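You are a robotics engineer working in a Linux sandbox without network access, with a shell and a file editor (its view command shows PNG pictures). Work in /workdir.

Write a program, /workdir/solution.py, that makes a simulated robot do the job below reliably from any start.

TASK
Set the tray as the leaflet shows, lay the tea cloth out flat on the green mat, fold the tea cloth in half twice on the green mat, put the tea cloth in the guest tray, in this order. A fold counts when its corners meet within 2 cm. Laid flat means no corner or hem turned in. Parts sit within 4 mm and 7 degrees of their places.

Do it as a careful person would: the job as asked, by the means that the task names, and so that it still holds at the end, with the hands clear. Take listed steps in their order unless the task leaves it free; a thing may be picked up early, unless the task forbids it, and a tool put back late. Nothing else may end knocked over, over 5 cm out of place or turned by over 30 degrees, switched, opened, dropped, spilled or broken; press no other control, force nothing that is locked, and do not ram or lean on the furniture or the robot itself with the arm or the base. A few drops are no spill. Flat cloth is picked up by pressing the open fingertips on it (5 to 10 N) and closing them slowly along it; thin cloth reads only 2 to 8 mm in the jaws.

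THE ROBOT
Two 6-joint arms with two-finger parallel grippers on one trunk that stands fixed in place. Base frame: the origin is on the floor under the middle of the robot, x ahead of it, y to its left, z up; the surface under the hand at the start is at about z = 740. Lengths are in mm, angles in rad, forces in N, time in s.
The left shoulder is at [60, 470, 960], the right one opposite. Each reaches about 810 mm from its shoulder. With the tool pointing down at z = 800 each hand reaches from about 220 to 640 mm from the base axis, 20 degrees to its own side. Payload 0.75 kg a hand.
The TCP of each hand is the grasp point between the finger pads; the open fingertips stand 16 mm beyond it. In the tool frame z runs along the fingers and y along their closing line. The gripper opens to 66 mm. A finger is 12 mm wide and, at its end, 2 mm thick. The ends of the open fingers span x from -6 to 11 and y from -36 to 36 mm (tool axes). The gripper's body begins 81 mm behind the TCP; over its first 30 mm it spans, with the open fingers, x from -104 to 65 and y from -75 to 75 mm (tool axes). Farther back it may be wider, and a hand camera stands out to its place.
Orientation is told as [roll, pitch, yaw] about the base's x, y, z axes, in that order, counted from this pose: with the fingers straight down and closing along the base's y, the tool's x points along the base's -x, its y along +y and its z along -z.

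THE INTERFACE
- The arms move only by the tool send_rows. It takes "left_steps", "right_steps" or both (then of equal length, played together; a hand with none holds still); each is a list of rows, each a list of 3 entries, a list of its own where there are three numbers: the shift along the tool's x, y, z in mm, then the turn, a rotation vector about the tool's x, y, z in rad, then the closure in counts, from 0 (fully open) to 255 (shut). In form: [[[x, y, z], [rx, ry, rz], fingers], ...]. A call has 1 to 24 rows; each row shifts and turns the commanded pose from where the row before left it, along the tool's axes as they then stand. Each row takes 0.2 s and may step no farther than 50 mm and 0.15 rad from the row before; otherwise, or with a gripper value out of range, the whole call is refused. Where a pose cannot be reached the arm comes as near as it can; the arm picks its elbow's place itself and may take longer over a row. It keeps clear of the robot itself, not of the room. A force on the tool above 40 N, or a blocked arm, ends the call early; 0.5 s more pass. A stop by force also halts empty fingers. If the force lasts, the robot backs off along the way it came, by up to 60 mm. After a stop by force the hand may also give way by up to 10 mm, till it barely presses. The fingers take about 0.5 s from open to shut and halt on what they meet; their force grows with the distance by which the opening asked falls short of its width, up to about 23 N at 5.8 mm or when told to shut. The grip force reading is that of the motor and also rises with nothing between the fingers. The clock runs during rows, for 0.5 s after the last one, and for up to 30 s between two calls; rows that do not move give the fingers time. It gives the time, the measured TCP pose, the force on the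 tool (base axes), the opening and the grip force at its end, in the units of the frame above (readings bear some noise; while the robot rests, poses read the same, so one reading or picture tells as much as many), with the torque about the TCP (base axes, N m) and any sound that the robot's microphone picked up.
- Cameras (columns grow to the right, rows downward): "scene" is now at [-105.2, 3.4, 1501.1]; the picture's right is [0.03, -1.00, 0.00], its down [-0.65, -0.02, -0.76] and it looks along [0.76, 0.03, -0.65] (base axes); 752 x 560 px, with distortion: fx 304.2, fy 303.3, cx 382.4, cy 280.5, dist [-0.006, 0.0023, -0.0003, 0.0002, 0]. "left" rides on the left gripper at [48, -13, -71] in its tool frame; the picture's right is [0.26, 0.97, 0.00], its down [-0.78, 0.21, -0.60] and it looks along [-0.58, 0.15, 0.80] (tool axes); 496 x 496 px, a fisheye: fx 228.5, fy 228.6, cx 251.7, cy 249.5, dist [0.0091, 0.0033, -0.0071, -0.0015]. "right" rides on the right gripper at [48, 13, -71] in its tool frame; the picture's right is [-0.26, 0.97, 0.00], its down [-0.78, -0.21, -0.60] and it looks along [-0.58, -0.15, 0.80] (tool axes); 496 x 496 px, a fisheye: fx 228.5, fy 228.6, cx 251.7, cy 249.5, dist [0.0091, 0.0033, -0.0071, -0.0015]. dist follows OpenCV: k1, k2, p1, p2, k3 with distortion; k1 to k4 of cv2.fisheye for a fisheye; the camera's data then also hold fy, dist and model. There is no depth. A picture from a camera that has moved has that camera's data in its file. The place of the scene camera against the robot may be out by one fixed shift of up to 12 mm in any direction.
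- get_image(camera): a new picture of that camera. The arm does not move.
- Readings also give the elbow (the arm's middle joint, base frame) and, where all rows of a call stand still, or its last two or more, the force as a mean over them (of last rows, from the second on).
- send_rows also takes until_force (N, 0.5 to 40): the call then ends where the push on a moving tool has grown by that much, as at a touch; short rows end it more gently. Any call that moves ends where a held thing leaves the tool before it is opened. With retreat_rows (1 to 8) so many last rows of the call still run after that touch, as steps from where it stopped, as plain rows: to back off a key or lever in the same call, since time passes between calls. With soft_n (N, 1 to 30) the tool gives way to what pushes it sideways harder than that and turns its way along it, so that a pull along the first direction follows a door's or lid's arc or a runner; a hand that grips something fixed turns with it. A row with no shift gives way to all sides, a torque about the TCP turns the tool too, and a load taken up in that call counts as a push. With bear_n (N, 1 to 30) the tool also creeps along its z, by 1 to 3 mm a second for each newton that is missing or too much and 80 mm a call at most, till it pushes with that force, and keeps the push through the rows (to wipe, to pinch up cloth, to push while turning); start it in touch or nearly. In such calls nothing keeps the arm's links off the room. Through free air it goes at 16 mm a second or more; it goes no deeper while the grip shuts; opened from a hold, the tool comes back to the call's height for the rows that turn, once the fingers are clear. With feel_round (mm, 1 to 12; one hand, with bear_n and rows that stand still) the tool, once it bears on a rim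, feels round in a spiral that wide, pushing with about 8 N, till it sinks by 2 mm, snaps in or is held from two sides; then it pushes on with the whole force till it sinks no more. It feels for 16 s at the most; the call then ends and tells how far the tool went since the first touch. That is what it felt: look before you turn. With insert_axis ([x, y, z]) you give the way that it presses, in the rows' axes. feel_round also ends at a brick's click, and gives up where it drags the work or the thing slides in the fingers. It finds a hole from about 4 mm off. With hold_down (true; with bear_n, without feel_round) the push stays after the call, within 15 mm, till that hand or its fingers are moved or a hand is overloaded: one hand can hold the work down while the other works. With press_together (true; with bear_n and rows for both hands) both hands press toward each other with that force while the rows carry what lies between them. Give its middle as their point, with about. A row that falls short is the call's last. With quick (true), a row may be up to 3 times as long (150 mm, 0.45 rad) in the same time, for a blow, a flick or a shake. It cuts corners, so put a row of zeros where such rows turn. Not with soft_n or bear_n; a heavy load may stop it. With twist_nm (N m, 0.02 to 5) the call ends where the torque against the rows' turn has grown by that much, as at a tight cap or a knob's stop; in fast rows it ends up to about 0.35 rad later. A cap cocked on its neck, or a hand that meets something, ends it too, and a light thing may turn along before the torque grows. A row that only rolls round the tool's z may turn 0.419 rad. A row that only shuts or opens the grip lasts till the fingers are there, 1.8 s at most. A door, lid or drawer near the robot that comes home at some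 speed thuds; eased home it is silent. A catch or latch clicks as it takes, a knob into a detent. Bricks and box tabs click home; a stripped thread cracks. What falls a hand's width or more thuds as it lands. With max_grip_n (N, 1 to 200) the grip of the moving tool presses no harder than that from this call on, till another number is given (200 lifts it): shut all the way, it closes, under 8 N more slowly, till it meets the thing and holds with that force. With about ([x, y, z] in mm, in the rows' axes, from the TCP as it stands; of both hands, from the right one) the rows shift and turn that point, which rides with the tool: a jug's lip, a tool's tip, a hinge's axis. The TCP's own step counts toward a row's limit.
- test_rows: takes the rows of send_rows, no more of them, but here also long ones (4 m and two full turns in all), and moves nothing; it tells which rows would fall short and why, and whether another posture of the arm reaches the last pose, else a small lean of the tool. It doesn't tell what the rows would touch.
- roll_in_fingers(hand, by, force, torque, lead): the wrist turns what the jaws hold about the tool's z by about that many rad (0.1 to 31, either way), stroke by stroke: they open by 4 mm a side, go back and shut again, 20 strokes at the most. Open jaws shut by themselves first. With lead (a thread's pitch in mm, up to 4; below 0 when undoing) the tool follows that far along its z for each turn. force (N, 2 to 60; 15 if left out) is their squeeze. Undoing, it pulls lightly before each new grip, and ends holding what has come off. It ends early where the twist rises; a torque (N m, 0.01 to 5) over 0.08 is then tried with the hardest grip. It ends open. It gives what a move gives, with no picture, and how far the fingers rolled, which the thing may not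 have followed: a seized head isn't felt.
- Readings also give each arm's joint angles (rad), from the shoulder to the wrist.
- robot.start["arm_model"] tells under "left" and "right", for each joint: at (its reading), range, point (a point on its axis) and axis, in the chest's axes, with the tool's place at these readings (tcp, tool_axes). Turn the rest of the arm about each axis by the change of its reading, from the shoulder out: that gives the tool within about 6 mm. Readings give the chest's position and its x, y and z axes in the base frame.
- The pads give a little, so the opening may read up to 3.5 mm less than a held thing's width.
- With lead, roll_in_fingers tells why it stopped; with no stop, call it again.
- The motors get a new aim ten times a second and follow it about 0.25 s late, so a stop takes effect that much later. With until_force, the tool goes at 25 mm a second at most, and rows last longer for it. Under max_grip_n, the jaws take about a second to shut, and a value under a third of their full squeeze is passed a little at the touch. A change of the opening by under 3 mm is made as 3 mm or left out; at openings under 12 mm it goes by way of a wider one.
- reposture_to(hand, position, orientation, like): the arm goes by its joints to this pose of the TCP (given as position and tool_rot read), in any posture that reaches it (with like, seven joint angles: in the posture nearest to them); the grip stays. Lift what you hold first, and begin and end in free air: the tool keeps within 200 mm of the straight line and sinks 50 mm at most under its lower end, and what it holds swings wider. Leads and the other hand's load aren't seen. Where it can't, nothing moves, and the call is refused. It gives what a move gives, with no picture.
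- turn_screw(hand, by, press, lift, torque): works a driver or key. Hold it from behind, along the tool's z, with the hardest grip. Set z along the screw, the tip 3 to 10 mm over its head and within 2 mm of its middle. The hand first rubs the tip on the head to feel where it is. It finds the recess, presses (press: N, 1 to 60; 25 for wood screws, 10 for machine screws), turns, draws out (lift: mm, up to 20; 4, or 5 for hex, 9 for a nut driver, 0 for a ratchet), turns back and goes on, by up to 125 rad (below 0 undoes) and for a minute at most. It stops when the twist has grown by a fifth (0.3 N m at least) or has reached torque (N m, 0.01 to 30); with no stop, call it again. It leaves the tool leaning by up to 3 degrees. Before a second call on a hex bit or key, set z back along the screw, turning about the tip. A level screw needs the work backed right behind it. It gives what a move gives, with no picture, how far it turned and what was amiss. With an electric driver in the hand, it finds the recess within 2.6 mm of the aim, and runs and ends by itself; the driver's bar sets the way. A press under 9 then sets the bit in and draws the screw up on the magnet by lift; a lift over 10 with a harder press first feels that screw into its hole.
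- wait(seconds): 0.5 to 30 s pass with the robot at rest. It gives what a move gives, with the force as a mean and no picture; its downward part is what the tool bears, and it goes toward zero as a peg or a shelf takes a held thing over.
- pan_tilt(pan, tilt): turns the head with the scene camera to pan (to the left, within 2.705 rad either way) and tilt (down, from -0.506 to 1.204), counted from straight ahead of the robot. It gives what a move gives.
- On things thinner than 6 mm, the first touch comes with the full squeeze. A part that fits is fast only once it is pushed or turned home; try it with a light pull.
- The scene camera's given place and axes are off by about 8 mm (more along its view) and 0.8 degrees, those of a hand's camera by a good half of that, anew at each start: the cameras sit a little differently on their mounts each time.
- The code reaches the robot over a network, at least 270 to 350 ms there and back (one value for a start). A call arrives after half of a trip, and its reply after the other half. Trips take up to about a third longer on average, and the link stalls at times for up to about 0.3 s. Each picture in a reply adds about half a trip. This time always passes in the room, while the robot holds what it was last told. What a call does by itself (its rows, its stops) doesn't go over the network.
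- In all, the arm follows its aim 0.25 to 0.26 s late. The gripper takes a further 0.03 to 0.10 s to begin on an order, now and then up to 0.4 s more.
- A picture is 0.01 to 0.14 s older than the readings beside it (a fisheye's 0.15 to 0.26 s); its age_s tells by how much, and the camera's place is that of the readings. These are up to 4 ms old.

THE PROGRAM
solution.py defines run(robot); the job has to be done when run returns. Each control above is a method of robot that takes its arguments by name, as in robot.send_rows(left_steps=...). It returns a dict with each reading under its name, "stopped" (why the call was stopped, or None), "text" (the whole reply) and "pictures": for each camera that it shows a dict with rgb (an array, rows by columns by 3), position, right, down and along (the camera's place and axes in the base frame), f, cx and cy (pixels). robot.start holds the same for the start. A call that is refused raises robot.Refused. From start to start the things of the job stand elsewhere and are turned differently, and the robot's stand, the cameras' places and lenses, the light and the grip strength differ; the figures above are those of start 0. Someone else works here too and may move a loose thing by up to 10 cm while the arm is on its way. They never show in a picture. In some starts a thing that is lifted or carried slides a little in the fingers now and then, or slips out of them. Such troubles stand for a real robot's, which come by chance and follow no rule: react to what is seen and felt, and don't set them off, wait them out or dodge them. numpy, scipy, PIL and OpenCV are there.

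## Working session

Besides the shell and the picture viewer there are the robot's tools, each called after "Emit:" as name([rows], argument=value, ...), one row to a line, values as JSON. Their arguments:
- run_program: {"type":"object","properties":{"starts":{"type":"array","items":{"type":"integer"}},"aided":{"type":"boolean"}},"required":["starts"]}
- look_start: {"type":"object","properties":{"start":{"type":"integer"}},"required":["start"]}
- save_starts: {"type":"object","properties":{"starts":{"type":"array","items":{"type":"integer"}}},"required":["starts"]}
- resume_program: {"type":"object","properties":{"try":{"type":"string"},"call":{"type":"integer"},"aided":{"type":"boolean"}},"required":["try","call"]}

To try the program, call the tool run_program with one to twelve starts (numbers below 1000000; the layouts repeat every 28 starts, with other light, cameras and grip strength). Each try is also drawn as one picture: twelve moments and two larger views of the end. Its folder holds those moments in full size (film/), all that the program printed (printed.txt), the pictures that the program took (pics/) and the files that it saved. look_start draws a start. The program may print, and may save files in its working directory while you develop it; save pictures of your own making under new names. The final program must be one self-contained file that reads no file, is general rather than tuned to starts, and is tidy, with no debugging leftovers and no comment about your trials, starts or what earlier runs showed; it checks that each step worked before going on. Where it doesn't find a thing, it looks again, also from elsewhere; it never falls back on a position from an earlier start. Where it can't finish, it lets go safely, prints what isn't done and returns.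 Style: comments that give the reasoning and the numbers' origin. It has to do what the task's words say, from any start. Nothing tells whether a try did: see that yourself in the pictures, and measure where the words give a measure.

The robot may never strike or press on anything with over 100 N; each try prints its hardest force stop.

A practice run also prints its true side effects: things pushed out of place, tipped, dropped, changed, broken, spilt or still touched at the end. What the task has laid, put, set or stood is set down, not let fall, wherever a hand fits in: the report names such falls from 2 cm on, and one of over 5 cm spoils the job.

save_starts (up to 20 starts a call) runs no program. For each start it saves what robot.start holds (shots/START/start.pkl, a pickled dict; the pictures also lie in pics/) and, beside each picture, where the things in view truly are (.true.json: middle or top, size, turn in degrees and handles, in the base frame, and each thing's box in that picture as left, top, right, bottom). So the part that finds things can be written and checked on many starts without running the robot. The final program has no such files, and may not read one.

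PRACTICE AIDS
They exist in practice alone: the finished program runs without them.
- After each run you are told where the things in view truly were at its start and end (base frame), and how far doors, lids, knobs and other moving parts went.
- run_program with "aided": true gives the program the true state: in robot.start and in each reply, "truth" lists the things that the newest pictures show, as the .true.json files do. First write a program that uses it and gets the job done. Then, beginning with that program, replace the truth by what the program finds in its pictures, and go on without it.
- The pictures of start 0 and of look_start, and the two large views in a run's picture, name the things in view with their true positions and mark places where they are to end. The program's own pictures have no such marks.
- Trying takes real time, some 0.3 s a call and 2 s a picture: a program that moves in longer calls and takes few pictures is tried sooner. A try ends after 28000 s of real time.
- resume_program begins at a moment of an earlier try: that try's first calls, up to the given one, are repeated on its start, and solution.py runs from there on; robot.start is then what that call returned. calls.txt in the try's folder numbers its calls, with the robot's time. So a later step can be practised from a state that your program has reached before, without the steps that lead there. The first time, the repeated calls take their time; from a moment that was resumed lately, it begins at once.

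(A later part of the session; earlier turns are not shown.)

```bash
cd /workdir; cat src/86_cloth.py; cat src/80_cloth.py
```

```text
# ------------------------------------------------- the cloth from start to end
# A packet's place has its x from the second crease to the open edges.

PACKET_TOP = 4.0                    # four layers under a fingertip
EDGE_GRIP, EDGE_DEPTH = 50.0, 38.0  # the opening astride an edge, and how far in the inner finger stands


class Cloth(Folding):

    def packet(self, shape, yaw):
        """The place, near that yaw, of a cloth that lies neatly folded twice; else None."""
        self.measured = shape.size, shape.area / HALF ** 2
        if (abs(shape.size - 157) < 22).all() and shape.area > 0.85 * HALF ** 2:
            return np.r_[shape.place[:2], yaw + wrap(shape.place[2] - yaw, np.pi / 2)]
        return None

    def compartment(self):
        """The packet's place in the tray."""
        return np.r_[world(self.tray, COMPARTMENT), self.tray[2] + np.pi / 2]

    def in_tray(self, shape):
        outline = shape.view.on_plane(shape.view.project(at(shape.outline, shape.z)), TRAY_FLOOR + 8)
        return (abs(local(self.compartment(), outline)) < COMPARTMENT_SIZE / 2 + 4).all()

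    def slide_packet(self, place, goal):
        """Press the open fingertips on its middle and take it along: the layers cling to each other."""
        shares = np.linspace(0, 1, 7)[:, None]
        places = place + np.minimum(shares * [2, 2, 1], 1) * (goal - place)
        for hand, twist in product(HANDS[::-1], np.array([0, -0.5, 0.5, 1]) * np.pi):
            path = [self.touching(hand, step[:2], step[2] + twist, FULL_OPEN) for step in places]
            if all(path) and np.ptp([self.arms.joints(hand, pose)[5] for pose in path]) < 2.5:
                break
        else:
            raise Trouble("there is no room to move the folded cloth")
        start = path[0][0] + PACKET_TOP * UP, path[0][1]
        self.come_over({hand: (start[0] + 35 * UP, start[1])}, FULL_OPEN)
        height = PACKET_TOP + self.bear_down({hand: start}, PINCH_FORCE)[hand]
        self.arms.move({hand: [(point + height * UP, axes) for point, axes in path]}, SLOW, free=False)
        self.back_off([hand])

    def pinch_crease(self, place):
        """Pinch the middle of the second crease, which wraps all layers. The inner finger stays and pins
        them; the outer one is rolled down to the mat and sweeps the edge up. Returns the pose."""
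        arms, inward = self.arms, heading(place[2])

        def astride(edge):
            pose = self.touching("right", edge + (EDGE_DEPTH - EDGE_GRIP / 2) * inward, place[2] - np.pi / 2, EDGE_GRIP)
            if pose is None:
                raise Trouble("there is no room to pinch the folded cloth")
            return pose

        def rolled(opening, height):
            roll = turn(at(-left_of(inward), 0.0) * PACKET_TOP / max(opening, 20.0))
            return {"right": (point + at((EDGE_GRIP - opening) / 2 * inward, height), roll @ axes)}

        point, axes = astride(world(place, [-HALF / 2, EDGE_ASIDE]))
        near = self.close_up({"right": (point + PACKET_TOP * UP, axes)}, 70.0, 200.0)["right"]
        if near is None:
            raise Trouble("the folded cloth is not where it was")
        point, axes = astride(near.inside(world(place, [-HALF / 2, EDGE_ASIDE]), inward, 0.0))
        self.come_over(rolled(EDGE_GRIP, 30.0), EDGE_GRIP)
        height = self.bear_down(rolled(EDGE_GRIP, 1.0), PINCH_FORCE + 2)["right"]
        arms.move(rolled(14.0, 1.0 + height), 2.8, (EDGE_GRIP, 14.0), free=False)
        arms.grip(["right"], [0, 0])
        point = rolled(14.0, 20.0)["right"][0]
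        arms.move({"right": (point, axes)}, SLOW)
        self.note("tab")
        if arms.opening["right"] < 2.0:
            raise Trouble("the folded cloth could not be pinched")
        return point, axes

    def into_tray(self, place):
        """Draw the packet over the rim with its crease ahead. Lifted clear, it would fall open."""
        arms, box = self.arms, self.compartment()
        start, axes = self.pinch_crease(place)
        axes = about_z(wrap(box[2] - place[2])) @ axes
        first = local(box, start)[0]
        arms.move({"right": [arms.swung("right", at(world(box, [x, EDGE_ASIDE]), TABLE + height),
                                        turn(at(-lean * left_of(heading(box[2])), 0.0)) @ axes)
                             for x, height, lean in ((first - 20, 35, -0.1), *STOW)]}, 10)
        self.note("stowed")
        self.let_go(["right"])

    def fold_and_stow(self):
        """Each round takes the next step and looks at what came of it. A fold that has gone awry is
        opened again by laying the cloth out anew."""
        yaw = None      # of the packet, once there is one
        for _ in range(ROUNDS):
            try:
                if yaw is None:
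                    self.second_fold(self.first_fold(self.spread()))
                    yaw = 0.0
                shape = self.survey()
                place, box = self.packet(shape, yaw), self.compartment()
                if place is None:
                    yaw = None
                    raise Trouble("the tea cloth is not folded neatly")
                if self.in_tray(shape):
                    return
                along, across = local(box, place[:2])
                if along < HALF / 2:
                    self.slide_packet(place, box - np.r_[8 * heading(box[2]), 0])
                elif abs(across) > 15 or abs(box[2] - place[2]) > 0.15:
                    # As it turns, its corners reach out by 110 mm and must pass the rim.
                    self.slide_packet(place, np.r_[world(box, [max(along, TRAY_SIZE[1] / 2 + 125), 0]), box[2]])
                    yaw = box[2]
                else:
                    self.into_tray(place)
            except Trouble as trouble:
                self.recover(trouble)
        raise Trouble("the tea cloth is not folded and in the tray")


ROUNDS = 20
STOW = ((95, 48, -0.2), (0, 42, -0.2), (-54, 20, -0.2))
EDGE_ASIDE = 45.0


# ------------------------------------------------------ handling the cloth

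PINCH_FORCE = 7.0       # N on the open fingertips; the task says 5 to 10
CORNER_GRIP = 42.0      # openings to pinch from: narrow at a corner, to gather little,
WIDE_GRIP = 58.0        # and wide where it is crumpled, so that all layers buckle
CORNER_TILT = 0.3       # keeps the grippers' bodies apart at the two ends of a hem
# How a hanging strip comes down taut while its foot stays put, from a catenary that
# friction just holds: the hand's way ahead and its height, as shares of the length.
LAYING = np.array([[0, 1.05], [0.17, 0.93], [0.35, 0.82], [0.52, 0.69], [0.68, 0.54], [0.8, 0.41],
                   [0.88, 0.29], [0.94, 0.18], [0.98, 0.08], [1, 0]])


def rising(start, end):
    """Stations from one to another, up first and across later."""
    shares = np.arange(1, 7)[:, None] / 6
    return start + shares ** np.array([1.5, 1.5, 0.8, 1.5, 1.5])[:len(start)] * (end - start)


def laying(start, end, length):
    """Stations that lay down what hangs by that length. What the way has beyond the length
    is used up early: brushing over the mat turns the hem backward, so that it can't tuck in."""
    way = norm((end - start)[:2])
    brushed = np.minimum(np.linspace(0, 2.2, len(LAYING)), 1) * max(way - length, 0)
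    ahead = LAYING[:, 0] * length + brushed
    stations = start + (ahead / ahead[-1])[:, None] * (end - start)
    stations[:, 2] = end[2] + LAYING[:, 1] * length
    return stations


def upper(axes):
    """The way from a leaning hand's middle to its upper finger; nil if both are level."""
    return axes[:, 1] * np.clip(axes[2, 1] / 0.4, -1, 1)


class Pair:
    """Both hands as they hold one line of the cloth. A station is that line's middle (x, y, z),
    its bearing from the right hand to the left, and its length."""

    def __init__(self, arms, room, poses, upright=False):
        self.arms, self.room = arms, room
        left, right = (poses[hand][0] for hand in HANDS)
        self.start = np.r_[(left + right) / 2, bearing(left - right), norm((left - right)[:2])]
        self.axes = {hand: tool_axes(yaw_of(axes), CORNER_TILT) if upright else axes
                     for hand, (_, axes) in poses.items()}

    def station(self, xy, z, turned=0.0):
        return np.r_[xy, z, self.start[3] + turned, self.start[4]]

    def paths(self, stations, leans=0.0):
        """The hands' poses at the stations, leaning back by so much; None if they can't reach or would meet."""
        paths = {hand: [] for hand in HANDS}
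        for (x, y, z, angle, span), lean in zip(stations, np.broadcast_to(leans, len(stations))):
            swing = turn(-lean * at(heading(angle), 0.0)) @ about_z(angle - self.start[3])
            poses = [self.arms.swung(hand, at([x, y] + SIDE[hand] * span / 2 * heading(angle), z),
                                     swing @ self.axes[hand]) for hand in HANDS]
            if not all(poses) or hands_apart(poses) < 0 or min(self.room.clearance(pose, 0.0) for pose in poses) < 3:
                return None
            for hand, pose in zip(HANDS, poses):
                paths[hand].append(pose)
        return paths

    def go(self, stations, speed, leans=0.0, **options):
        paths = self.paths(stations, leans)
        if paths is None:
            raise Trouble("the hands can't reach where the cloth has to go")
        self.arms.move(paths, speed, **options)


class ClothHands:
    """Looking at the cloth, pinching it, stroking it and letting it go."""

    def __init__(self, arms, room):
        self.arms, self.room = arms, room
        self.mat, self.tray = arms.calibration.value["mat"], arms.calibration.value["tray"]

    def survey(self):
        """The cloth's outline from the scene camera, with the hands out of the way."""
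        self.arms.park()
        scene = self.arms.look("scene")
        self.room.find_leaflet(scene, self.mat)
        self.room.find_basket(scene, self.tray)
        shape = Shape.seen(scene, self.mat[:2], (560, 1300))
        if shape is None:
            raise Trouble("the tea cloth is not to be seen")
        return shape

    def free_width(self):
        """The stretch of y over which the mat is free of the basket."""
        ys = self.mat[1] + np.arange(-200.0, 201.0, 2.0)
        xs = self.mat[0] + np.arange(-170.0, 171.0, 20.0)
        free = self.room.beside("basket", np.stack(np.meshgrid(xs, ys), -1)).min(1) > 0
        return ys[0], ys[np.argmin(np.r_[free, False]) - 1]

    def margin(self, points):
        """How far points lie inside the mat and off the basket."""
        return min((MAT_SIZE / 2 - abs(local(self.mat, points))).min(), self.room.beside("basket", points).min())

    def fits(self, hand, pose, opening):
        return pose is not None and self.arms.reaches(hand, pose) and self.room.clearance(pose, opening) > 2

    def come_over(self, poses, opening):
        """To low poses; from afar by way of a height that clears all on the table."""
        paths = {}
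        for hand, (point, axes) in poses.items():
            above = None
            if norm((self.arms.pose(hand)[0] - point)[:2]) > 100:
                above = self.arms.swung(hand, at(point + [0, 50 * SIDE[hand], 0], max(point[2], 880.0)), axes)
            paths[hand] = [above or (point, axes), (point, axes)]
        self.arms.move(paths, opening=opening)

    def close_up(self, poses, height, size):
        """Hover over the poses and outline the cloth there with each hand's own camera."""
        self.come_over({hand: self.arms.swung(hand, point + height * UP, axes) or (point + 45 * UP, axes)
                        for hand, (point, axes) in poses.items()}, FULL_OPEN)
        self.arms.grip(poses, [FULL_OPEN])
        return {hand: Shape.seen(self.arms.look(hand), point, size, point[2], size / 400, 1000)
                for hand, (point, _) in poses.items()}

    def touching(self, hand, xy, yaw, opening, liked=0.0):
        """Both fingertips on the cloth round xy, closing across yaw, and tilted as near to `liked` as
        reach and room allow. The tilt is about the closing line, so that both fingers press alike."""
        floor = TRAY_FLOOR if self.room.beside("tray", xy) < 0 else TABLE
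        for tilt in sorted(np.arange(-0.32, 0.86, 0.04), key=lambda tilt: abs(tilt - liked)):
            axes = tool_axes(yaw, tilt)
            # Tilted, a fingertip stands on its corner, 5 mm from its middle.
            point = at(xy, floor) - axes @ np.array([5.0, 0, 0.9]) * np.clip(tilt / 0.15, -1, 1)
            if self.arms.reaches(hand, (point, axes)) and self.arms.joints(hand, (point + 45 * UP, axes)) is not None \
                    and self.room.clearance((point, axes), opening, ["tray"] * (floor > TABLE)) > 4:
                return point, axes
        return None

    def corner_pose(self, hand, shape, corner, yaw, opening=CORNER_GRIP):
        """The pinch nearest to a corner that has both fingertips well on the cloth, or None.
        A pinch far from the tip would crumple it, so a narrow corner is first tried astride."""
        across = left_of(heading(yaw)) * (opening / 2 + 1)
        line = corner.tip + np.arange(-10, 11, 2)[:, None] * left_of(corner.inward)
        for inset in np.arange(22.0, 37.0 if opening == CORNER_GRIP else 80.0, 2.0):
            spots = line + inset * corner.inward
            margins = np.minimum(shape.depth(spots + across), shape.depth(spots - across))
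            if margins.max() > 5.5:
                return self.touching(hand, spots[margins.argmax()], yaw, opening, CORNER_TILT)
        spots = line + 24 * corner.inward
        if opening == CORNER_GRIP and abs(heading(yaw) @ corner.inward) > 0.65:
            return self.touching(hand, spots[shape.depth(spots).argmax()], yaw, opening, CORNER_TILT)
        return None

    def corner_poses(self, hand, shape, corner):
        """The best few pinches. Closing across the corner leaves the least crease; other ways
        serve where reach or room forbid that."""
        poses = []
        for twist in (0.0, 0.4, -0.4, 0.8, -0.8, np.pi / 2):
            for flip in (0.0, np.pi):
                pose = len(poses) < 5 and self.corner_pose(hand, shape, corner, bearing(corner.inward) + twist + flip)
                poses += [pose] if pose else []
        return poses

    def bear_down(self, poses, force):
        """From just above, press the fingertips on the cloth. Returns each aim's height over its pose."""
        self.arms.move({hand: (point - 2 * UP, axes) for hand, (point, axes) in poses.items()}, SLOW, free=False)
        return {hand: raised - 2 for hand, raised in self.arms.press(poses, force).items()}

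    def pinch(self, poses, opening, lift=20.0, within=np.inf):
        """Press the open fingertips on the cloth, close slowly and lift a little. Returns the hands
        that got nothing. within is how far off the hands may come down along their closing lines."""
        arms, aimed = self.arms, poses
        self.come_over({hand: (point + 30 * UP, axes) for hand, (point, axes) in poses.items()}, opening)
        for last in (False, False, True):
            self.bear_down(aimed, PINCH_FORCE)
            off = {hand: (arms.pose(hand)[0] - point) @ axes[:, 1] for hand, (point, axes) in poses.items()}
            aimed = {hand: (point - off[hand] * axes[:, 1], axes) for hand, (point, axes) in aimed.items() if abs(off[hand]) > within}
            if last or not aimed:
                break
            arms.move({hand: (arms.pose(hand)[0] + 4 * UP, axes) for hand, (_, axes) in aimed.items()}, SLOW)
            arms.move({hand: (point + 30 * UP, axes) for hand, (point, axes) in aimed.items()}, 14)
        # Under 12 mm the jaws go by way of a wider opening, so the last step is one jump.
        arms.glide(poses, np.linspace(opening, 14, 9)[1:])
        arms.grip(poses, [0, 0])
        arms.move({hand: (point + lift * UP, axes) for hand, (point, axes) in poses.items()}, SLOW)
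        return [hand for hand in poses if not arms.holds(hand)]

    def pinch_corners(self, corners, poses):
        """Pinch {hand: corner} at about these poses, each placed anew by a close look.
        Returns how far from the tips the hands hold."""
        insets = {}
        for opening in (CORNER_GRIP, WIDE_GRIP):
            for hand, near in self.close_up(poses, 70.0, 180.0).items():
                # A corner that stands up shows elsewhere from here than from the scene camera.
                on_cloth = near is not None and near.depth(poses[hand][0][:2]) > 0
                found = near and (near.nearest(corners[hand].tip, 25 if on_cloth else 45) or corners[hand])
                pose = found and self.corner_pose(hand, near, found, yaw_of(poses[hand][1]), opening)
                if not pose and not on_cloth:
                    raise Trouble("a corner of the tea cloth is not where it was")
                pose = pose or poses[hand]
                poses, insets[hand] = {**poses, hand: pose}, norm(pose[0][:2] - found.tip)
            poses = {hand: poses[hand] for hand in self.pinch(poses, opening)}
            if not poses:
                return insets
        raise Trouble("a corner of the tea cloth could not be pinched")

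    def unpinch(self, hands, opening):
        """The pinch backwards: pressing while the fingers open irons its crease out."""
        poses = {}
        for hand in hands:
            point, axes = self.arms.pose(hand)
            poses[hand] = self.touching(hand, point[:2], yaw_of(axes), opening, CORNER_TILT)
        pressing = {hand: pose for hand, pose in poses.items() if pose}
        if pressing and hands_apart([pressing.get(hand) or self.arms.pose(hand) for hand in HANDS]) > 2:
            self.bear_down(pressing, PINCH_FORCE - 1)
        self.arms.glide(hands, np.r_[np.linspace(14, opening, 6), opening, opening])
        self.back_off(hands)

    def let_go(self, hands):
        self.arms.grip(hands, [32.0])
        self.back_off(hands)

    def slip_off(self, hands):
        """Leaning hands let go: the lower finger stays while the jaws open, then slides out from under."""
        poses = {hand: self.arms.pose(hand) for hand in hands}
        poses = {hand: (point + 7 * upper(axes), axes) for hand, (point, axes) in poses.items()}
        self.arms.move(poses, 4, opening=14.0)
        self.arms.grip(hands, [14.0])
        # They right themselves as they back away, or the wrists would meet the trunk.
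        paths = {hand: [self.arms.unwound(hand, point + rise * UP - back * unit(at(axes[:, 2], 0.0)),
                                          turn(righted * unit(np.cross(UP, axes[:, 2]))) @ axes, self.arms.q[hand][5])
                        for back, rise, righted in ((20, 16, 0.12), (33, 48, 0.25), (36, 95, 0.3))]
                 for hand, (point, axes) in poses.items()}
        for legs, opening in ((slice(0, 1), 14.0), (slice(1, 3), (14.0, 60.0))):
            self.arms.move({hand: [pose for pose in path[legs] if pose] for hand, path in paths.items() if any(path[legs])},
                           SLOW, opening)

    def back_off(self, hands):
        try:
            self.arms.shift(hands, lambda axes: (12 * UP, 20 * UP - 50 * axes[:, 2]), 14)
        except Crowded:
            self.arms.shift(hands, lambda axes: (25 * UP,), 14)

    def stroking(self, hand, points):
        """The ways to hold a hand with shut fingers on its way through these points, the plainest first."""
        outward = bearing(np.mean(points, 0) - SHOULDER[hand][:2])
        farthest = max(points, key=lambda xy: norm(xy - SHOULDER[hand][:2]))
        for twist, tilt in ((0.0, 0.0), (0.0, 0.5), (0.6, 0.3), (-0.6, 0.3), (1.2, 0.2), (-1.2, 0.2)):
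            pose = self.touching(hand, farthest, outward + twist, 0.0, tilt)
            tilt = pose and np.arcsin(pose[1][:2, 2] @ heading(outward + twist))
            path = pose and [self.touching(hand, xy, outward + twist, 0.0, tilt) for xy in points]
            if path and all(path):
                yield path

    def stroke(self, lines):
        """Press shut fingertips on the cloth and slide them through lines[hand]: the cloth clings
        to them more than to the mat. Returns whether there was room for that."""
        choices = product(*(self.stroking(hand, points) for hand, points in lines.items()))
        paths = next((dict(zip(lines, paths)) for paths in choices
                      if len(paths) == 1 or min(map(hands_apart, zip(*paths))) > 8), None)
        if paths is None:
            return False
        starts = {hand: path[0] for hand, path in paths.items()}
        self.come_over({hand: (point + 35 * UP, axes) for hand, (point, axes) in starts.items()}, 0.0)
        heights = self.bear_down(starts, PINCH_FORCE)
        self.arms.move({hand: [(point + (heights[hand] - 1) * UP, axes) for point, axes in path]
                        for hand, path in paths.items()}, SLOW, free=False)
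        self.back_off(paths)
        return True
```

```bash
cd /workdir; cat src/82_spreading.py; cat src/70_seeing_cloth.py
```

```text
class Spreading(ClothHands):
    """Gets the cloth out of its basket and flat on the mat. Each round looks at how it lies
    and does the one thing that helps most."""
    nudged = False

    def spread(self, held=()):
        """Returns the flat cloth's outline. held are spots at which it was last held."""
        tried, strokes, lack, hangs = [], 0, np.inf, 0
        for _ in range(36):
            shape = self.survey()
            corners = shape.square()
            on_basket = (self.room.beside("basket", shape.outline) < 8).mean()
            try:
                if on_basket < 0.3 and self.make_room(shape):
                    continue
                # It folds true along its stripes and askew across them, so they are to run from hand to hand.
                stripes = shape.stripes()
                along = stripes if abs(stripes[0]) > 0.85 and 0 < hangs < 6 else None
                if corners and along is None:
                    before, lack = lack, self.lack_of(shape, corners)
                    # Strokes take out ripples. If they no longer help, only ripples may be left.
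                    strokes += 1 if lack < 0.8 * before else 2
                    if lack > 1 and strokes < 10 and self.smooth(shape, corners):
                        continue
                    if lack < 1.6:
                        return shape
                strokes, lack = 0, np.inf
                pair = None if on_basket > 0.3 else self.best_pair(shape, tried, held, along, on_basket > 0.03)
                hangs += bool(pair or along is not None)
                if pair:
                    held = self.hang_and_lay(*pair)
                elif on_basket > 0.85:
                    self.out_of_basket(shape, tried)
                else:
                    self.draw_out(shape, tried, on_basket > 0.03)
            except Trouble as trouble:
                self.recover(trouble)
        raise Trouble("the tea cloth would not lie flat")

    def recover(self, trouble):
        """After a slip or a stop: set down what is still held, and free the hands."""
        print("trying again:", trouble)
        poses = {hand: self.arms.pose(hand) for hand in HANDS if self.arms.holds(hand)}
        if len(poses) == 2 or any(point[2] > TABLE + 60 for point, _ in poses.values()):
            with suppress(Trouble):
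                self.set_down(poses)
        with suppress(Trouble):
            self.let_go(HANDS)

    def set_down(self, poses):
        """Lower what the hands hold as far as there is room, drawing it toward the mat's middle."""
        middle = np.mean([point for point, _ in poses.values()], 0)
        aside = np.array([self.mat[0] - 60, np.mean(self.free_width())]) - middle[:2]
        for height in np.arange(TABLE + 14, middle[2], 15.0):
            for share in (1.0, 0.5, 0.0):
                low = {hand: self.arms.swung(hand, at(point[:2] + share * aside, height),
                                             tool_axes(yaw_of(axes), CORNER_TILT), most=0.8)
                       for hand, (point, axes) in poses.items()}
                if all(self.fits(hand, pose, 32.0) for hand, pose in low.items()):
                    with suppress(Crowded):
                        return self.arms.move(low, 14)

    @staticmethod
    def repeats(tried, points):
        """How often these spots have been tried already."""
        return sum(np.shape(old) == np.shape(points) and norm(old - points).max() < 20 for old in tried)

    # ---- onto the mat

    def out_of_basket(self, shape, tried):
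        """Draw the cloth onto the mat by the smoother of its two corners on that side."""
        hand = "left"
        over = self.arms.reaching(hand, at(shape.place[:2], BASKET_FLOOR + 5))
        shape = over and self.close_up({hand: over}, 190.0, 340.0)[hand]
        if shape is None:
            raise Trouble("the tea cloth was not found in its basket")
        options = []
        box = rectangle(shape.place, shape.size)
        for corner, before, after in zip(box, np.roll(box, 1, 0), np.roll(box, -1, 0)):
            inward = unit(unit(before - corner) + unit(after - corner))
            spot = corner + 57 * inward
            # Blue hardly tells the stripes from the ground, so its changes are the shadows of folds.
            patch = corner + 45 * inward + np.mgrid[-12:13:2, -12:13:2].reshape(2, -1).T
            rough = np.log(shape.view.colours(at(patch, shape.z))[:, 2] + 5).std()
            # Facing outward, the hand can tilt toward the mat later.
            pose = at(spot, BASKET_FLOOR), tool_axes(bearing(-inward))
            if self.arms.reaches(hand, pose):
                options.append((rough + (inward[1] < 0) + 2 * self.repeats(tried, spot), pose, inward))
        if not options:
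            raise Trouble("the basket is out of reach")
        _, pose, inward = min(options, key=lambda option: option[0])
        tried.append(pose[0][:2])
        if self.pinch({hand: pose}, WIDE_GRIP - 4, lift=45.0):
            raise Trouble("the tea cloth could not be pinched in its basket")
        self.drag(hand, self.mat[:2] + [-20, -20], inward)

    def make_room(self, shape):
        """An empty basket that stands on the mat, and leaves the hands no room beside the cloth,
        is nudged aside from within: once, and by 35 mm only. Returns whether it was."""
        if self.nudged or np.ptp(self.free_width()) > CLOTH + 65:
            return False
        place = self.room.things["basket"][0]
        way = left_of(heading(wrap(place[2], np.pi / 2)))
        line = place[:2] + np.arange(150.0)[:, None] * way
        # Wall and finger together take up 15 mm.
        touch = line[np.argmax(self.room.beside("basket", line) > 0)] - 15 * way
        start, end = (self.arms.reaching("left", at(touch + ahead * way, TABLE + 16), 0.0) for ahead in (-25, 35))
        if not start or not end or shape.depth(start[0][:2]) > -15:
            return False
        self.nudged = True
        self.come_over({"left": (start[0] + 50 * UP, start[1])}, 0.0)
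        self.arms.move({"left": [start, end, (end[0] - at(12 * way, 0.0), end[1])]}, 6)
        self.back_off(["left"])
        return True

    def drag(self, hand, goal, inward):
        """Draw a held corner to goal, or as far as the hand reaches, with the cloth trailing."""
        point, axes = self.arms.pose(hand)
        way = goal - point[:2]
        axes = tool_axes(yaw_of(axes) + np.clip(wrap(bearing(-way) - bearing(inward)), -1.2, 1.2))
        for share in np.arange(1, 0.1, -0.05):
            end = point[:2] + share * way
            path = [self.arms.swung(hand, at(xy, z), axes)
                    for xy, z in ((end - 0.3 * share * way, max(point[2], TABLE + 15)), (end, TABLE + 12))]
            if all(path) and self.touching(hand, end, yaw_of(axes), 50.0):
                self.arms.move({hand: path}, 12)
                return self.unpinch([hand], 50.0)
        raise Trouble("there is no room to draw the tea cloth out")

    def draw_out(self, shape, tried, from_basket):
        """Draw the cloth by one corner: away from the basket, or else toward the mat's far or near side."""
        options = []
        for corner in shape.corners:
            if from_basket:
                goal = self.mat[:2] + [40, -165]
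            else:
                goal = np.array([self.mat[0] + 150 * np.sign(self.mat[0] - shape.place[0]), np.mean(self.free_width())])
            for hand in HANDS:
                for pose in self.corner_poses(hand, shape, corner)[:1]:
                    behind = (shape.place[:2] - corner.tip) @ unit(goal - shape.place[:2])
                    cost = behind + 40 * corner.angle + 0.3 * norm(goal - SHOULDER[hand][:2])
                    options.append((cost + 100 * self.repeats(tried, corner.tip), hand, corner, pose, goal))
        if not options:
            raise Trouble("no corner of the tea cloth is within reach")
        _, hand, corner, pose, goal = min(options, key=lambda option: option[0])
        tried.append(corner.tip)
        self.pinch_corners({hand: corner}, {hand: pose})
        self.drag(hand, goal, corner.inward)

    # ---- opening it by its own weight

    def best_pair(self, shape, tried, held, along, hems_only):
        """The two corners most likely to be the ends of one hem (one that runs that way, if
        `along` is given), by hand; the pinches there;
        whether the cloth then trails away from the robot; and whether a hem was seen."""
        options = []
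        for first in shape.corners:
            for second in shape.corners:
                line = first.tip - second.tip
                # Going counter-clockwise from first to second, the bulk of the cloth lies to the left.
                if norm(line) < 140 or (shape.outline.mean(0) - first.tip) @ left_of(line) > 0:
                    continue
                hem = shape.hem(first, second)
                # The weights are log odds, fitted to pictures of crumpled cloth with known corners.
                merit = sum(0.8 * abs(c.striped) + 1.6 * (c.angle < 1.75) - 0.7 * (c.angle > 2) for c in (first, second))
                merit += 0.7 * hem - max(norm(line) - CLOTH, 0) / 20
                # On a cloth that lies nearly open, a short side ends in a tuck: that has to hang free.
                merit -= max(CLOTH - 10 - norm(line), 0) / (12 if shape.area > 0.72 * CLOTH ** 2 else 100)
                merit -= max(Shape.STEP * len(shape.edge(first, second)) - CLOTH - 20, 0) / 17
                # Weight opens only the folds that run across the hang, so the next hem is another.
                merit -= 2.5 * all(any(norm(c.tip - spot) < 75 for spot in held) for c in (first, second))
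                merit -= 1.5 * self.repeats(tried, np.array([first.tip, second.tip]))
                merit -= 0 if along is None else 5 * (unit(line) @ left_of(along)) ** 2
                for away in (True, False):
                    across = unit(line)[1] * (1 if away else -1)
                    if across > -0.3 and (hem or not hems_only):
                        options.append((merit + 0.5 * away + 0.2 * across, first, second, away, hem))
        for _, first, second, away, hem in sorted(options, key=lambda option: -option[0])[:12]:
            corners = dict(zip(HANDS, (first, second) if away else (second, first)))
            lefts, rights = (self.corner_poses(hand, shape, corners[hand]) for hand in HANDS)
            for i, j in sorted(np.ndindex(len(lefts), len(rights)), key=sum):
                poses = {"left": lefts[i], "right": rights[j]}
                if hands_apart([lefts[i], rights[j]]) > 15 \
                        and self.hanging_route(Pair(self.arms, self.room, poses, upright=True), away, hem):
                    tried.append(np.array([first.tip, second.tip]))
                    return corners, poses, away, hem
        return None

    def hanging_route(self, pair, away, hem, squared=1.0):
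        """The stations up into the air and those down onto the mat, or None if out of reach.
        squared is the share of the turn that would bring the hem in line with the mat. The cloth
        is laid the way round that it was picked up; otherwise the held hem tucks in."""
        low, high = self.free_width()
        y = np.clip(0.0, *sorted([min(low + 185, (low + high) / 2), max(high - 185, (low + high) / 2)]))
        turned = squared * wrap(np.pi / 2 - pair.start[3])
        # The pinches sit 27 mm from the hem and gather 40 mm more; an unknown hold may hang longer.
        length = CLOTH - 67 if hem else CLOTH - 30
        middle, way = np.array([self.mat[0], y]), heading(pair.start[3] + turned - np.pi / 2) * (1 if away else -1)
        end = pair.station(middle - 130 * way, TABLE + 12, turned)
        for ahead in np.arange(190.0, 90.0, -15.0):
            start = pair.station(middle + ahead * way, TABLE + length + 60, turned)
            up = rising(pair.start, np.r_[(start[:2] + end[:2]) / 2, start[2:]])
            down = np.r_[[start], laying(start, end, length)]
            clear = self.room.beside("leaflet", start[:2] + np.array([[0, -150], [0, 150]])).min() > 15
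            if clear and pair.paths(np.r_[up, down]):
                return up, down
        return None

    def hang_and_lay(self, corners, poses, away, hem):
        """Lift the cloth by two corners, so that it falls open, and lay it down again. Returns where they lie."""
        insets = self.pinch_corners(corners, poses)
        pair = Pair(self.arms, self.room, {hand: self.arms.pose(hand) for hand in HANDS}, upright=True)
        route = next(filter(None, (self.hanging_route(pair, away, hem, squared) for squared in (1.0, 0.8, 0.6))), None)
        if route is None:
            raise Trouble("the tea cloth can't be lifted from where it is held")
        up, down = route
        pair.go(up, STEADY)
        # Each pinch has gathered the hem as far as its inner fingertip.
        taut = CLOTH - (sum(insets.values()) + CORNER_GRIP) / np.sqrt(2) if hem else 340.0
        for span in np.arange(taut, pair.start[4] + 5, -15.0):
            if pair.paths([np.r_[station[:4], span] for station in np.r_[up[-1:], down]]):
                pair.go([np.r_[up[-1, :4], span]], 5, until_force=7.0)
                down[:, 4] = np.clip(norm(self.arms.pose("left")[0] - self.arms.pose("right")[0]), pair.start[4], span)
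                break
        pair.go(down[:2], 14)
        self.arms.grip(HANDS, [0] * 4)      # the swinging dies away
        pair.go(down[2:], 12)
        spots = [self.arms.pose(hand)[0][:2] for hand in HANDS]
        self.unpinch(HANDS, 50.0)
        return spots

    # ---- smoothing

    def goal_of(self, tips):
        """The place nearest to the present one at which the whole square is on the mat."""
        place = square_place(tips)
        low, high = self.free_width()
        most = np.clip((high - low - CLOTH - 16) / CLOTH, 0.0, 0.12)
        yaw = self.mat[2] + np.clip(place[2] - self.mat[2], -most, most)
        half = CLOTH / 2 * (1 + abs(yaw - self.mat[2])) + 14
        room = max(MAT_SIZE[0] / 2 - half, 0), max((high - low) / 2 - half, 0)
        middle = np.array([self.mat[0], (low + high) / 2])
        return np.r_[middle + np.clip(place[:2] - middle, np.negative(room), room), yaw]

    def lack_of(self, shape, corners):
        """Below 1 if the cloth lies flat on the mat. Flat, the outline measures 97 % of the
        square, and its tips come within 8 mm of the square's; a turned-in hem takes 7 % or more."""
        tips = np.array([corner.tip for corner in corners])
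        askew = norm(tips - rectangle(square_place(tips), (CLOTH, CLOTH))).max()
        astray = norm(rectangle(square_place(tips), (CLOTH, CLOTH)) - rectangle(self.goal_of(tips), (CLOTH, CLOTH))).max()
        blunt = max(corner.blunt for corner in corners)
        return max(askew / 8, astray / 11, (0.975 - shape.area / CLOTH ** 2) / 0.025, (blunt - 4) / 5)

    def smooth(self, shape, corners):
        """Stroke two spots on the outline outward to where they belong. Returns whether that could be done."""
        tips = np.array([corner.tip for corner in corners])
        goal = self.goal_of(tips)
        shift = goal[:2] - tips.mean(0)
        outward = unit(rectangle(goal, (1, 1)) - goal[:2])
        ways = rectangle(goal, (CLOTH, CLOTH)) - tips
        # Cloth can be pulled but not pushed, and the soft joints give 4 mm.
        ways += outward * (4 + np.maximum(-(ways * outward).sum(1, keepdims=True), 0))
        starts = np.array([shape.inside(tip, -way, 20.0) for tip, way in zip(tips, outward)])
        options = []
        for left, right in ((3, 1), (2, 0), (3, 0), (2, 1)):
            diagonal = abs(left - right) == 2
            merit = norm(ways[[left, right]]).sum() * (1 if diagonal else 0.7)
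            options.append((merit, {"left": (starts[left], ways[left]), "right": (starts[right], ways[right])}))
        for across in heading(square_place(tips)[2] + np.array([0, np.pi / 2])):
            # A ripple that runs out at two sides draws them in; it is pulled out where that shows most.
            ends = min(shape.chords(across), key=lambda ends: norm(ends[1] - ends[0]))
            lack = CLOTH - 3 - norm(ends[1] - ends[0])
            pulls = [(end - 20 * s * across, s * (lack / 2 + 4) * across) for end, s in zip(ends, (-1, 1))]
            options += [(lack + 4, dict(zip(HANDS, order))) for order in (pulls[::-1], pulls)]
        if norm(shift) > 20:
            # It has to move as a whole: by the middle of the hem that goes ahead.
            middles = (tips + np.roll(tips, -1, 0)) / 2
            middle = middles[np.argmax(middles @ shift)]
            start = shape.inside(middle, unit(tips.mean(0) - middle), 20.0)
            options += [(3 * norm(shift) + SIDE[hand] * start[1] / 100, {hand: (start, 1.1 * shift)}) for hand in HANDS]
        return any(self.stroke({hand: [start, start + way] for hand, (start, way) in strokes.items()})
                   for _, strokes in sorted(options, key=lambda option: -option[0]))


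# -------------------------------------------------------- seeing the cloth

CLOTH = 300.0                       # the side of the square tea cloth
STRIPES = np.array([1, 3, 5]) / 6   # where its white stripes meet two of its hems


def cloth_mask(plan):
    """The blue parts and the stripes and sheen between them."""
    blue = opened(is_blue(plan.image), 3)
    beside = cv2.distanceTransform(np.uint8(~blue), cv2.DIST_L2, 3) < 7 / plan.scale
    return opened(closed(closed(blue, int(11 / plan.scale) | 1) | (beside & is_pale(plan.image, -0.17)), int(9 / plan.scale) | 1), 3)


class Corner:
    """A tip of an outline: where it is, its angle, and which way the cloth lies from it."""

    def __init__(self, outline, index):
        self.index, self.point = index, outline[index]
        arms = [outline[(index + s * np.arange(4, 17)) % len(outline)] for s in (-1, 1)]
        self.back, self.ahead = (unit(arm[-5:].mean(0) - arm[:5].mean(0)) for arm in arms)
        self.angle = (bearing(self.back) - bearing(self.ahead)) % (2 * np.pi)
        self.inward = heading(bearing(self.ahead) + self.angle / 2)
        # Blur rounds a tip off, and a turned-in tip is missing altogether: the gap between
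        # the outline and the point where its two edges would meet tells which.
        a, b = (arm.mean(0) for arm in arms)
        along = np.linalg.lstsq(np.stack([self.back, -self.ahead], 1), b - a, rcond=None)[0][0]
        self.tip = a + along * self.back
        self.blunt = norm(outline - self.tip).min()
        if self.blunt > 6:
            self.tip = self.point


class Shape:
    """The cloth's outline on a level plane, counter-clockwise in steps of 2 mm."""
    STEP = 2.0

    def __init__(self, view, outline, z):
        self.view, self.z = view, z
        if cv2.contourArea(np.float32(outline), oriented=True) < 0:
            outline = outline[::-1]
        outline = sum(np.roll(outline, k, 0) for k in range(-2, 3)) / 5
        ring = np.concatenate([outline, outline[:1]])
        run = np.r_[0, np.cumsum(norm(np.diff(ring, axis=0)))]
        self.outline = np.stack([np.interp(np.arange(0, run[-1], self.STEP), run, c) for c in ring.T], 1)
        self.area = area(self.outline)
        self.place, self.size = box_of(self.outline)
        back, ahead = (np.roll(self.outline, k, 0) - self.outline for k in (11, -11))
        angle = (bearing(back) - bearing(ahead)) % (2 * np.pi)
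        sharpest = angle <= np.min([np.roll(angle, k) for k in range(-10, 11)], 0)
        self.corners = [Corner(self.outline, i) for i in np.flatnonzero(sharpest & (angle < 2.45))]
        for corner in self.corners:
            self._judge(corner)

    @classmethod
    def seen(cls, view, centre, size, z=TABLE + 2, scale=1.0, least_area=6000):
        plan = Plan(view, centre, size, z, scale)
        found = plan.blobs(cloth_mask(plan), least_area)
        return cls(view, found[0], z) if found else None

    def depth(self, points):
        """How far inside the outline points lie; negative outside."""
        ring = np.float32(self.outline)
        points = np.asarray(points, float)
        found = [cv2.pointPolygonTest(ring, tuple(p), True) for p in points.reshape(-1, 2)]
        return np.reshape(found, points.shape[:-1])

    def edge(self, first, second):
        """The outline from one corner on to another."""
        count = (second.index - first.index) % len(self.outline)
        return np.roll(self.outline, -first.index, 0)[:count + 1]

    def _stripes(self, corner, way):
        """How far from a corner white stripes meet the outline, going on (1) or back (-1)."""
        steps = np.arange(9, 50)
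        rim = self.outline[(corner.index + way * steps) % len(self.outline)]
        along = unit(np.roll(self.outline, -4, 0) - np.roll(self.outline, 4, 0))
        inward = left_of(along[(corner.index + way * steps) % len(self.outline)])
        red = np.mean([self.view.colours(at(rim + depth * inward, self.z))[:, 0] for depth in (10, 13, 16)], 0)
        # A stripe gives back about three times the red of the blue ground; sheen up to 1.5 times.
        peaks = (red > 1.6 * np.percentile(red, 40)) & (red >= np.roll(red, 1)) & (red >= np.roll(red, -1))
        return norm(rim[peaks] - corner.tip)

    def _judge(self, corner):
        """At a real corner a stripe meets one of the two hems a sixth of the side away, and none
        meets the other. striped says which (1 ahead, -1 back); it is 0 at the end of a fold."""
        corner.striped = 0
        if 0.9 < corner.angle < 2.0:
            ahead, back = self._stripes(corner, 1), self._stripes(corner, -1)
            for way, these, others in ((1, ahead, back), (-1, back, ahead)):
                if len(these) and (abs(these - STRIPES[0] * CLOTH) < 13).all() and not (others < 75).any():
                    corner.striped = way

    def stripes(self):
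        """The way that the stripes run: across the prevailing change of red."""
        plan = Plan(self.view, self.place[:2], 420.0, self.z, 2.0)
        inside = cv2.fillPoly(np.zeros(plan.image.shape[:2], np.uint8),
                              [np.int32((self.outline - plan.origin)[:, ::-1] / plan.scale)], 1)
        along_x, along_y = np.gradient(np.log(plan.image[..., 0] + 5))
        changes = (along_x + 1j * along_y)[cv2.erode(inside, np.ones((13, 13))) > 0]
        return left_of(heading(np.angle((changes ** 2).sum()) / 2))

    def hem(self, first, second):
        """Whether the outline from one corner to the next could be one whole hem."""
        length = self.STEP * (len(self.edge(first, second)) - 1)
        return 0.8 * CLOTH < length < 1.1 * CLOTH and norm(first.tip - second.tip) > 0.85 * length

    def nearest(self, point, within=np.inf):
        """The corner nearest to a point; None if there is none so near."""
        near = [corner for corner in self.corners if norm(corner.tip - point) < within]
        return min(near, key=lambda corner: norm(corner.tip - point), default=None)

    def outmost(self, way, point, within):
        """The outline's farthest point along `way` among those near point."""
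        near = self.outline[norm(self.outline - point) < within]
        if not len(near):
            raise Trouble("the tea cloth is not where it should be")
        return near[np.argmax(near @ way)]

    def inside(self, point, way, depth):
        """The spot on the line through point along `way` where it has entered the cloth by depth."""
        line = point + np.arange(-40.0, 60.0)[:, None] * way
        return line[np.argmax(self.depth(line) > 0)] + depth * way

    def chords(self, across):
        """Cuts through the outline along `across`, clear of its two sides: their ends, (n, 2, 2)."""
        s, t = self.outline @ across, self.outline @ left_of(across)
        stations = np.linspace(t.min() + 30, t.max() - 30, 12)
        ends = np.array([[s[near].min(), s[near].max()] for near in abs(t - stations[:, None]) < self.STEP])
        return ends[..., None] * across + stations[:, None, None] * left_of(across)

    def square(self):
        """The four corners, counter-clockwise from the near right, if the cloth lies open with
        no more than ripples in it; else None."""
        corners = [self.nearest(point, 60) for point in rectangle(self.place, self.size)]
        if all(corners) and self.area > 0.75 * CLOTH ** 2 and all(
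                first.angle < 2.0 and self.hem(first, second) for first, second in zip(corners, corners[1:] + corners)):
            return corners
        return None


def square_place(tips):
    """The place (x, y, yaw) of the square that fits four tips best."""
    centre, model = tips.mean(0), rectangle(np.zeros(3), (1, 1))
    return np.r_[centre, np.arctan2((left_of(model) * (tips - centre)).sum(), (model * (tips - centre)).sum())]
```

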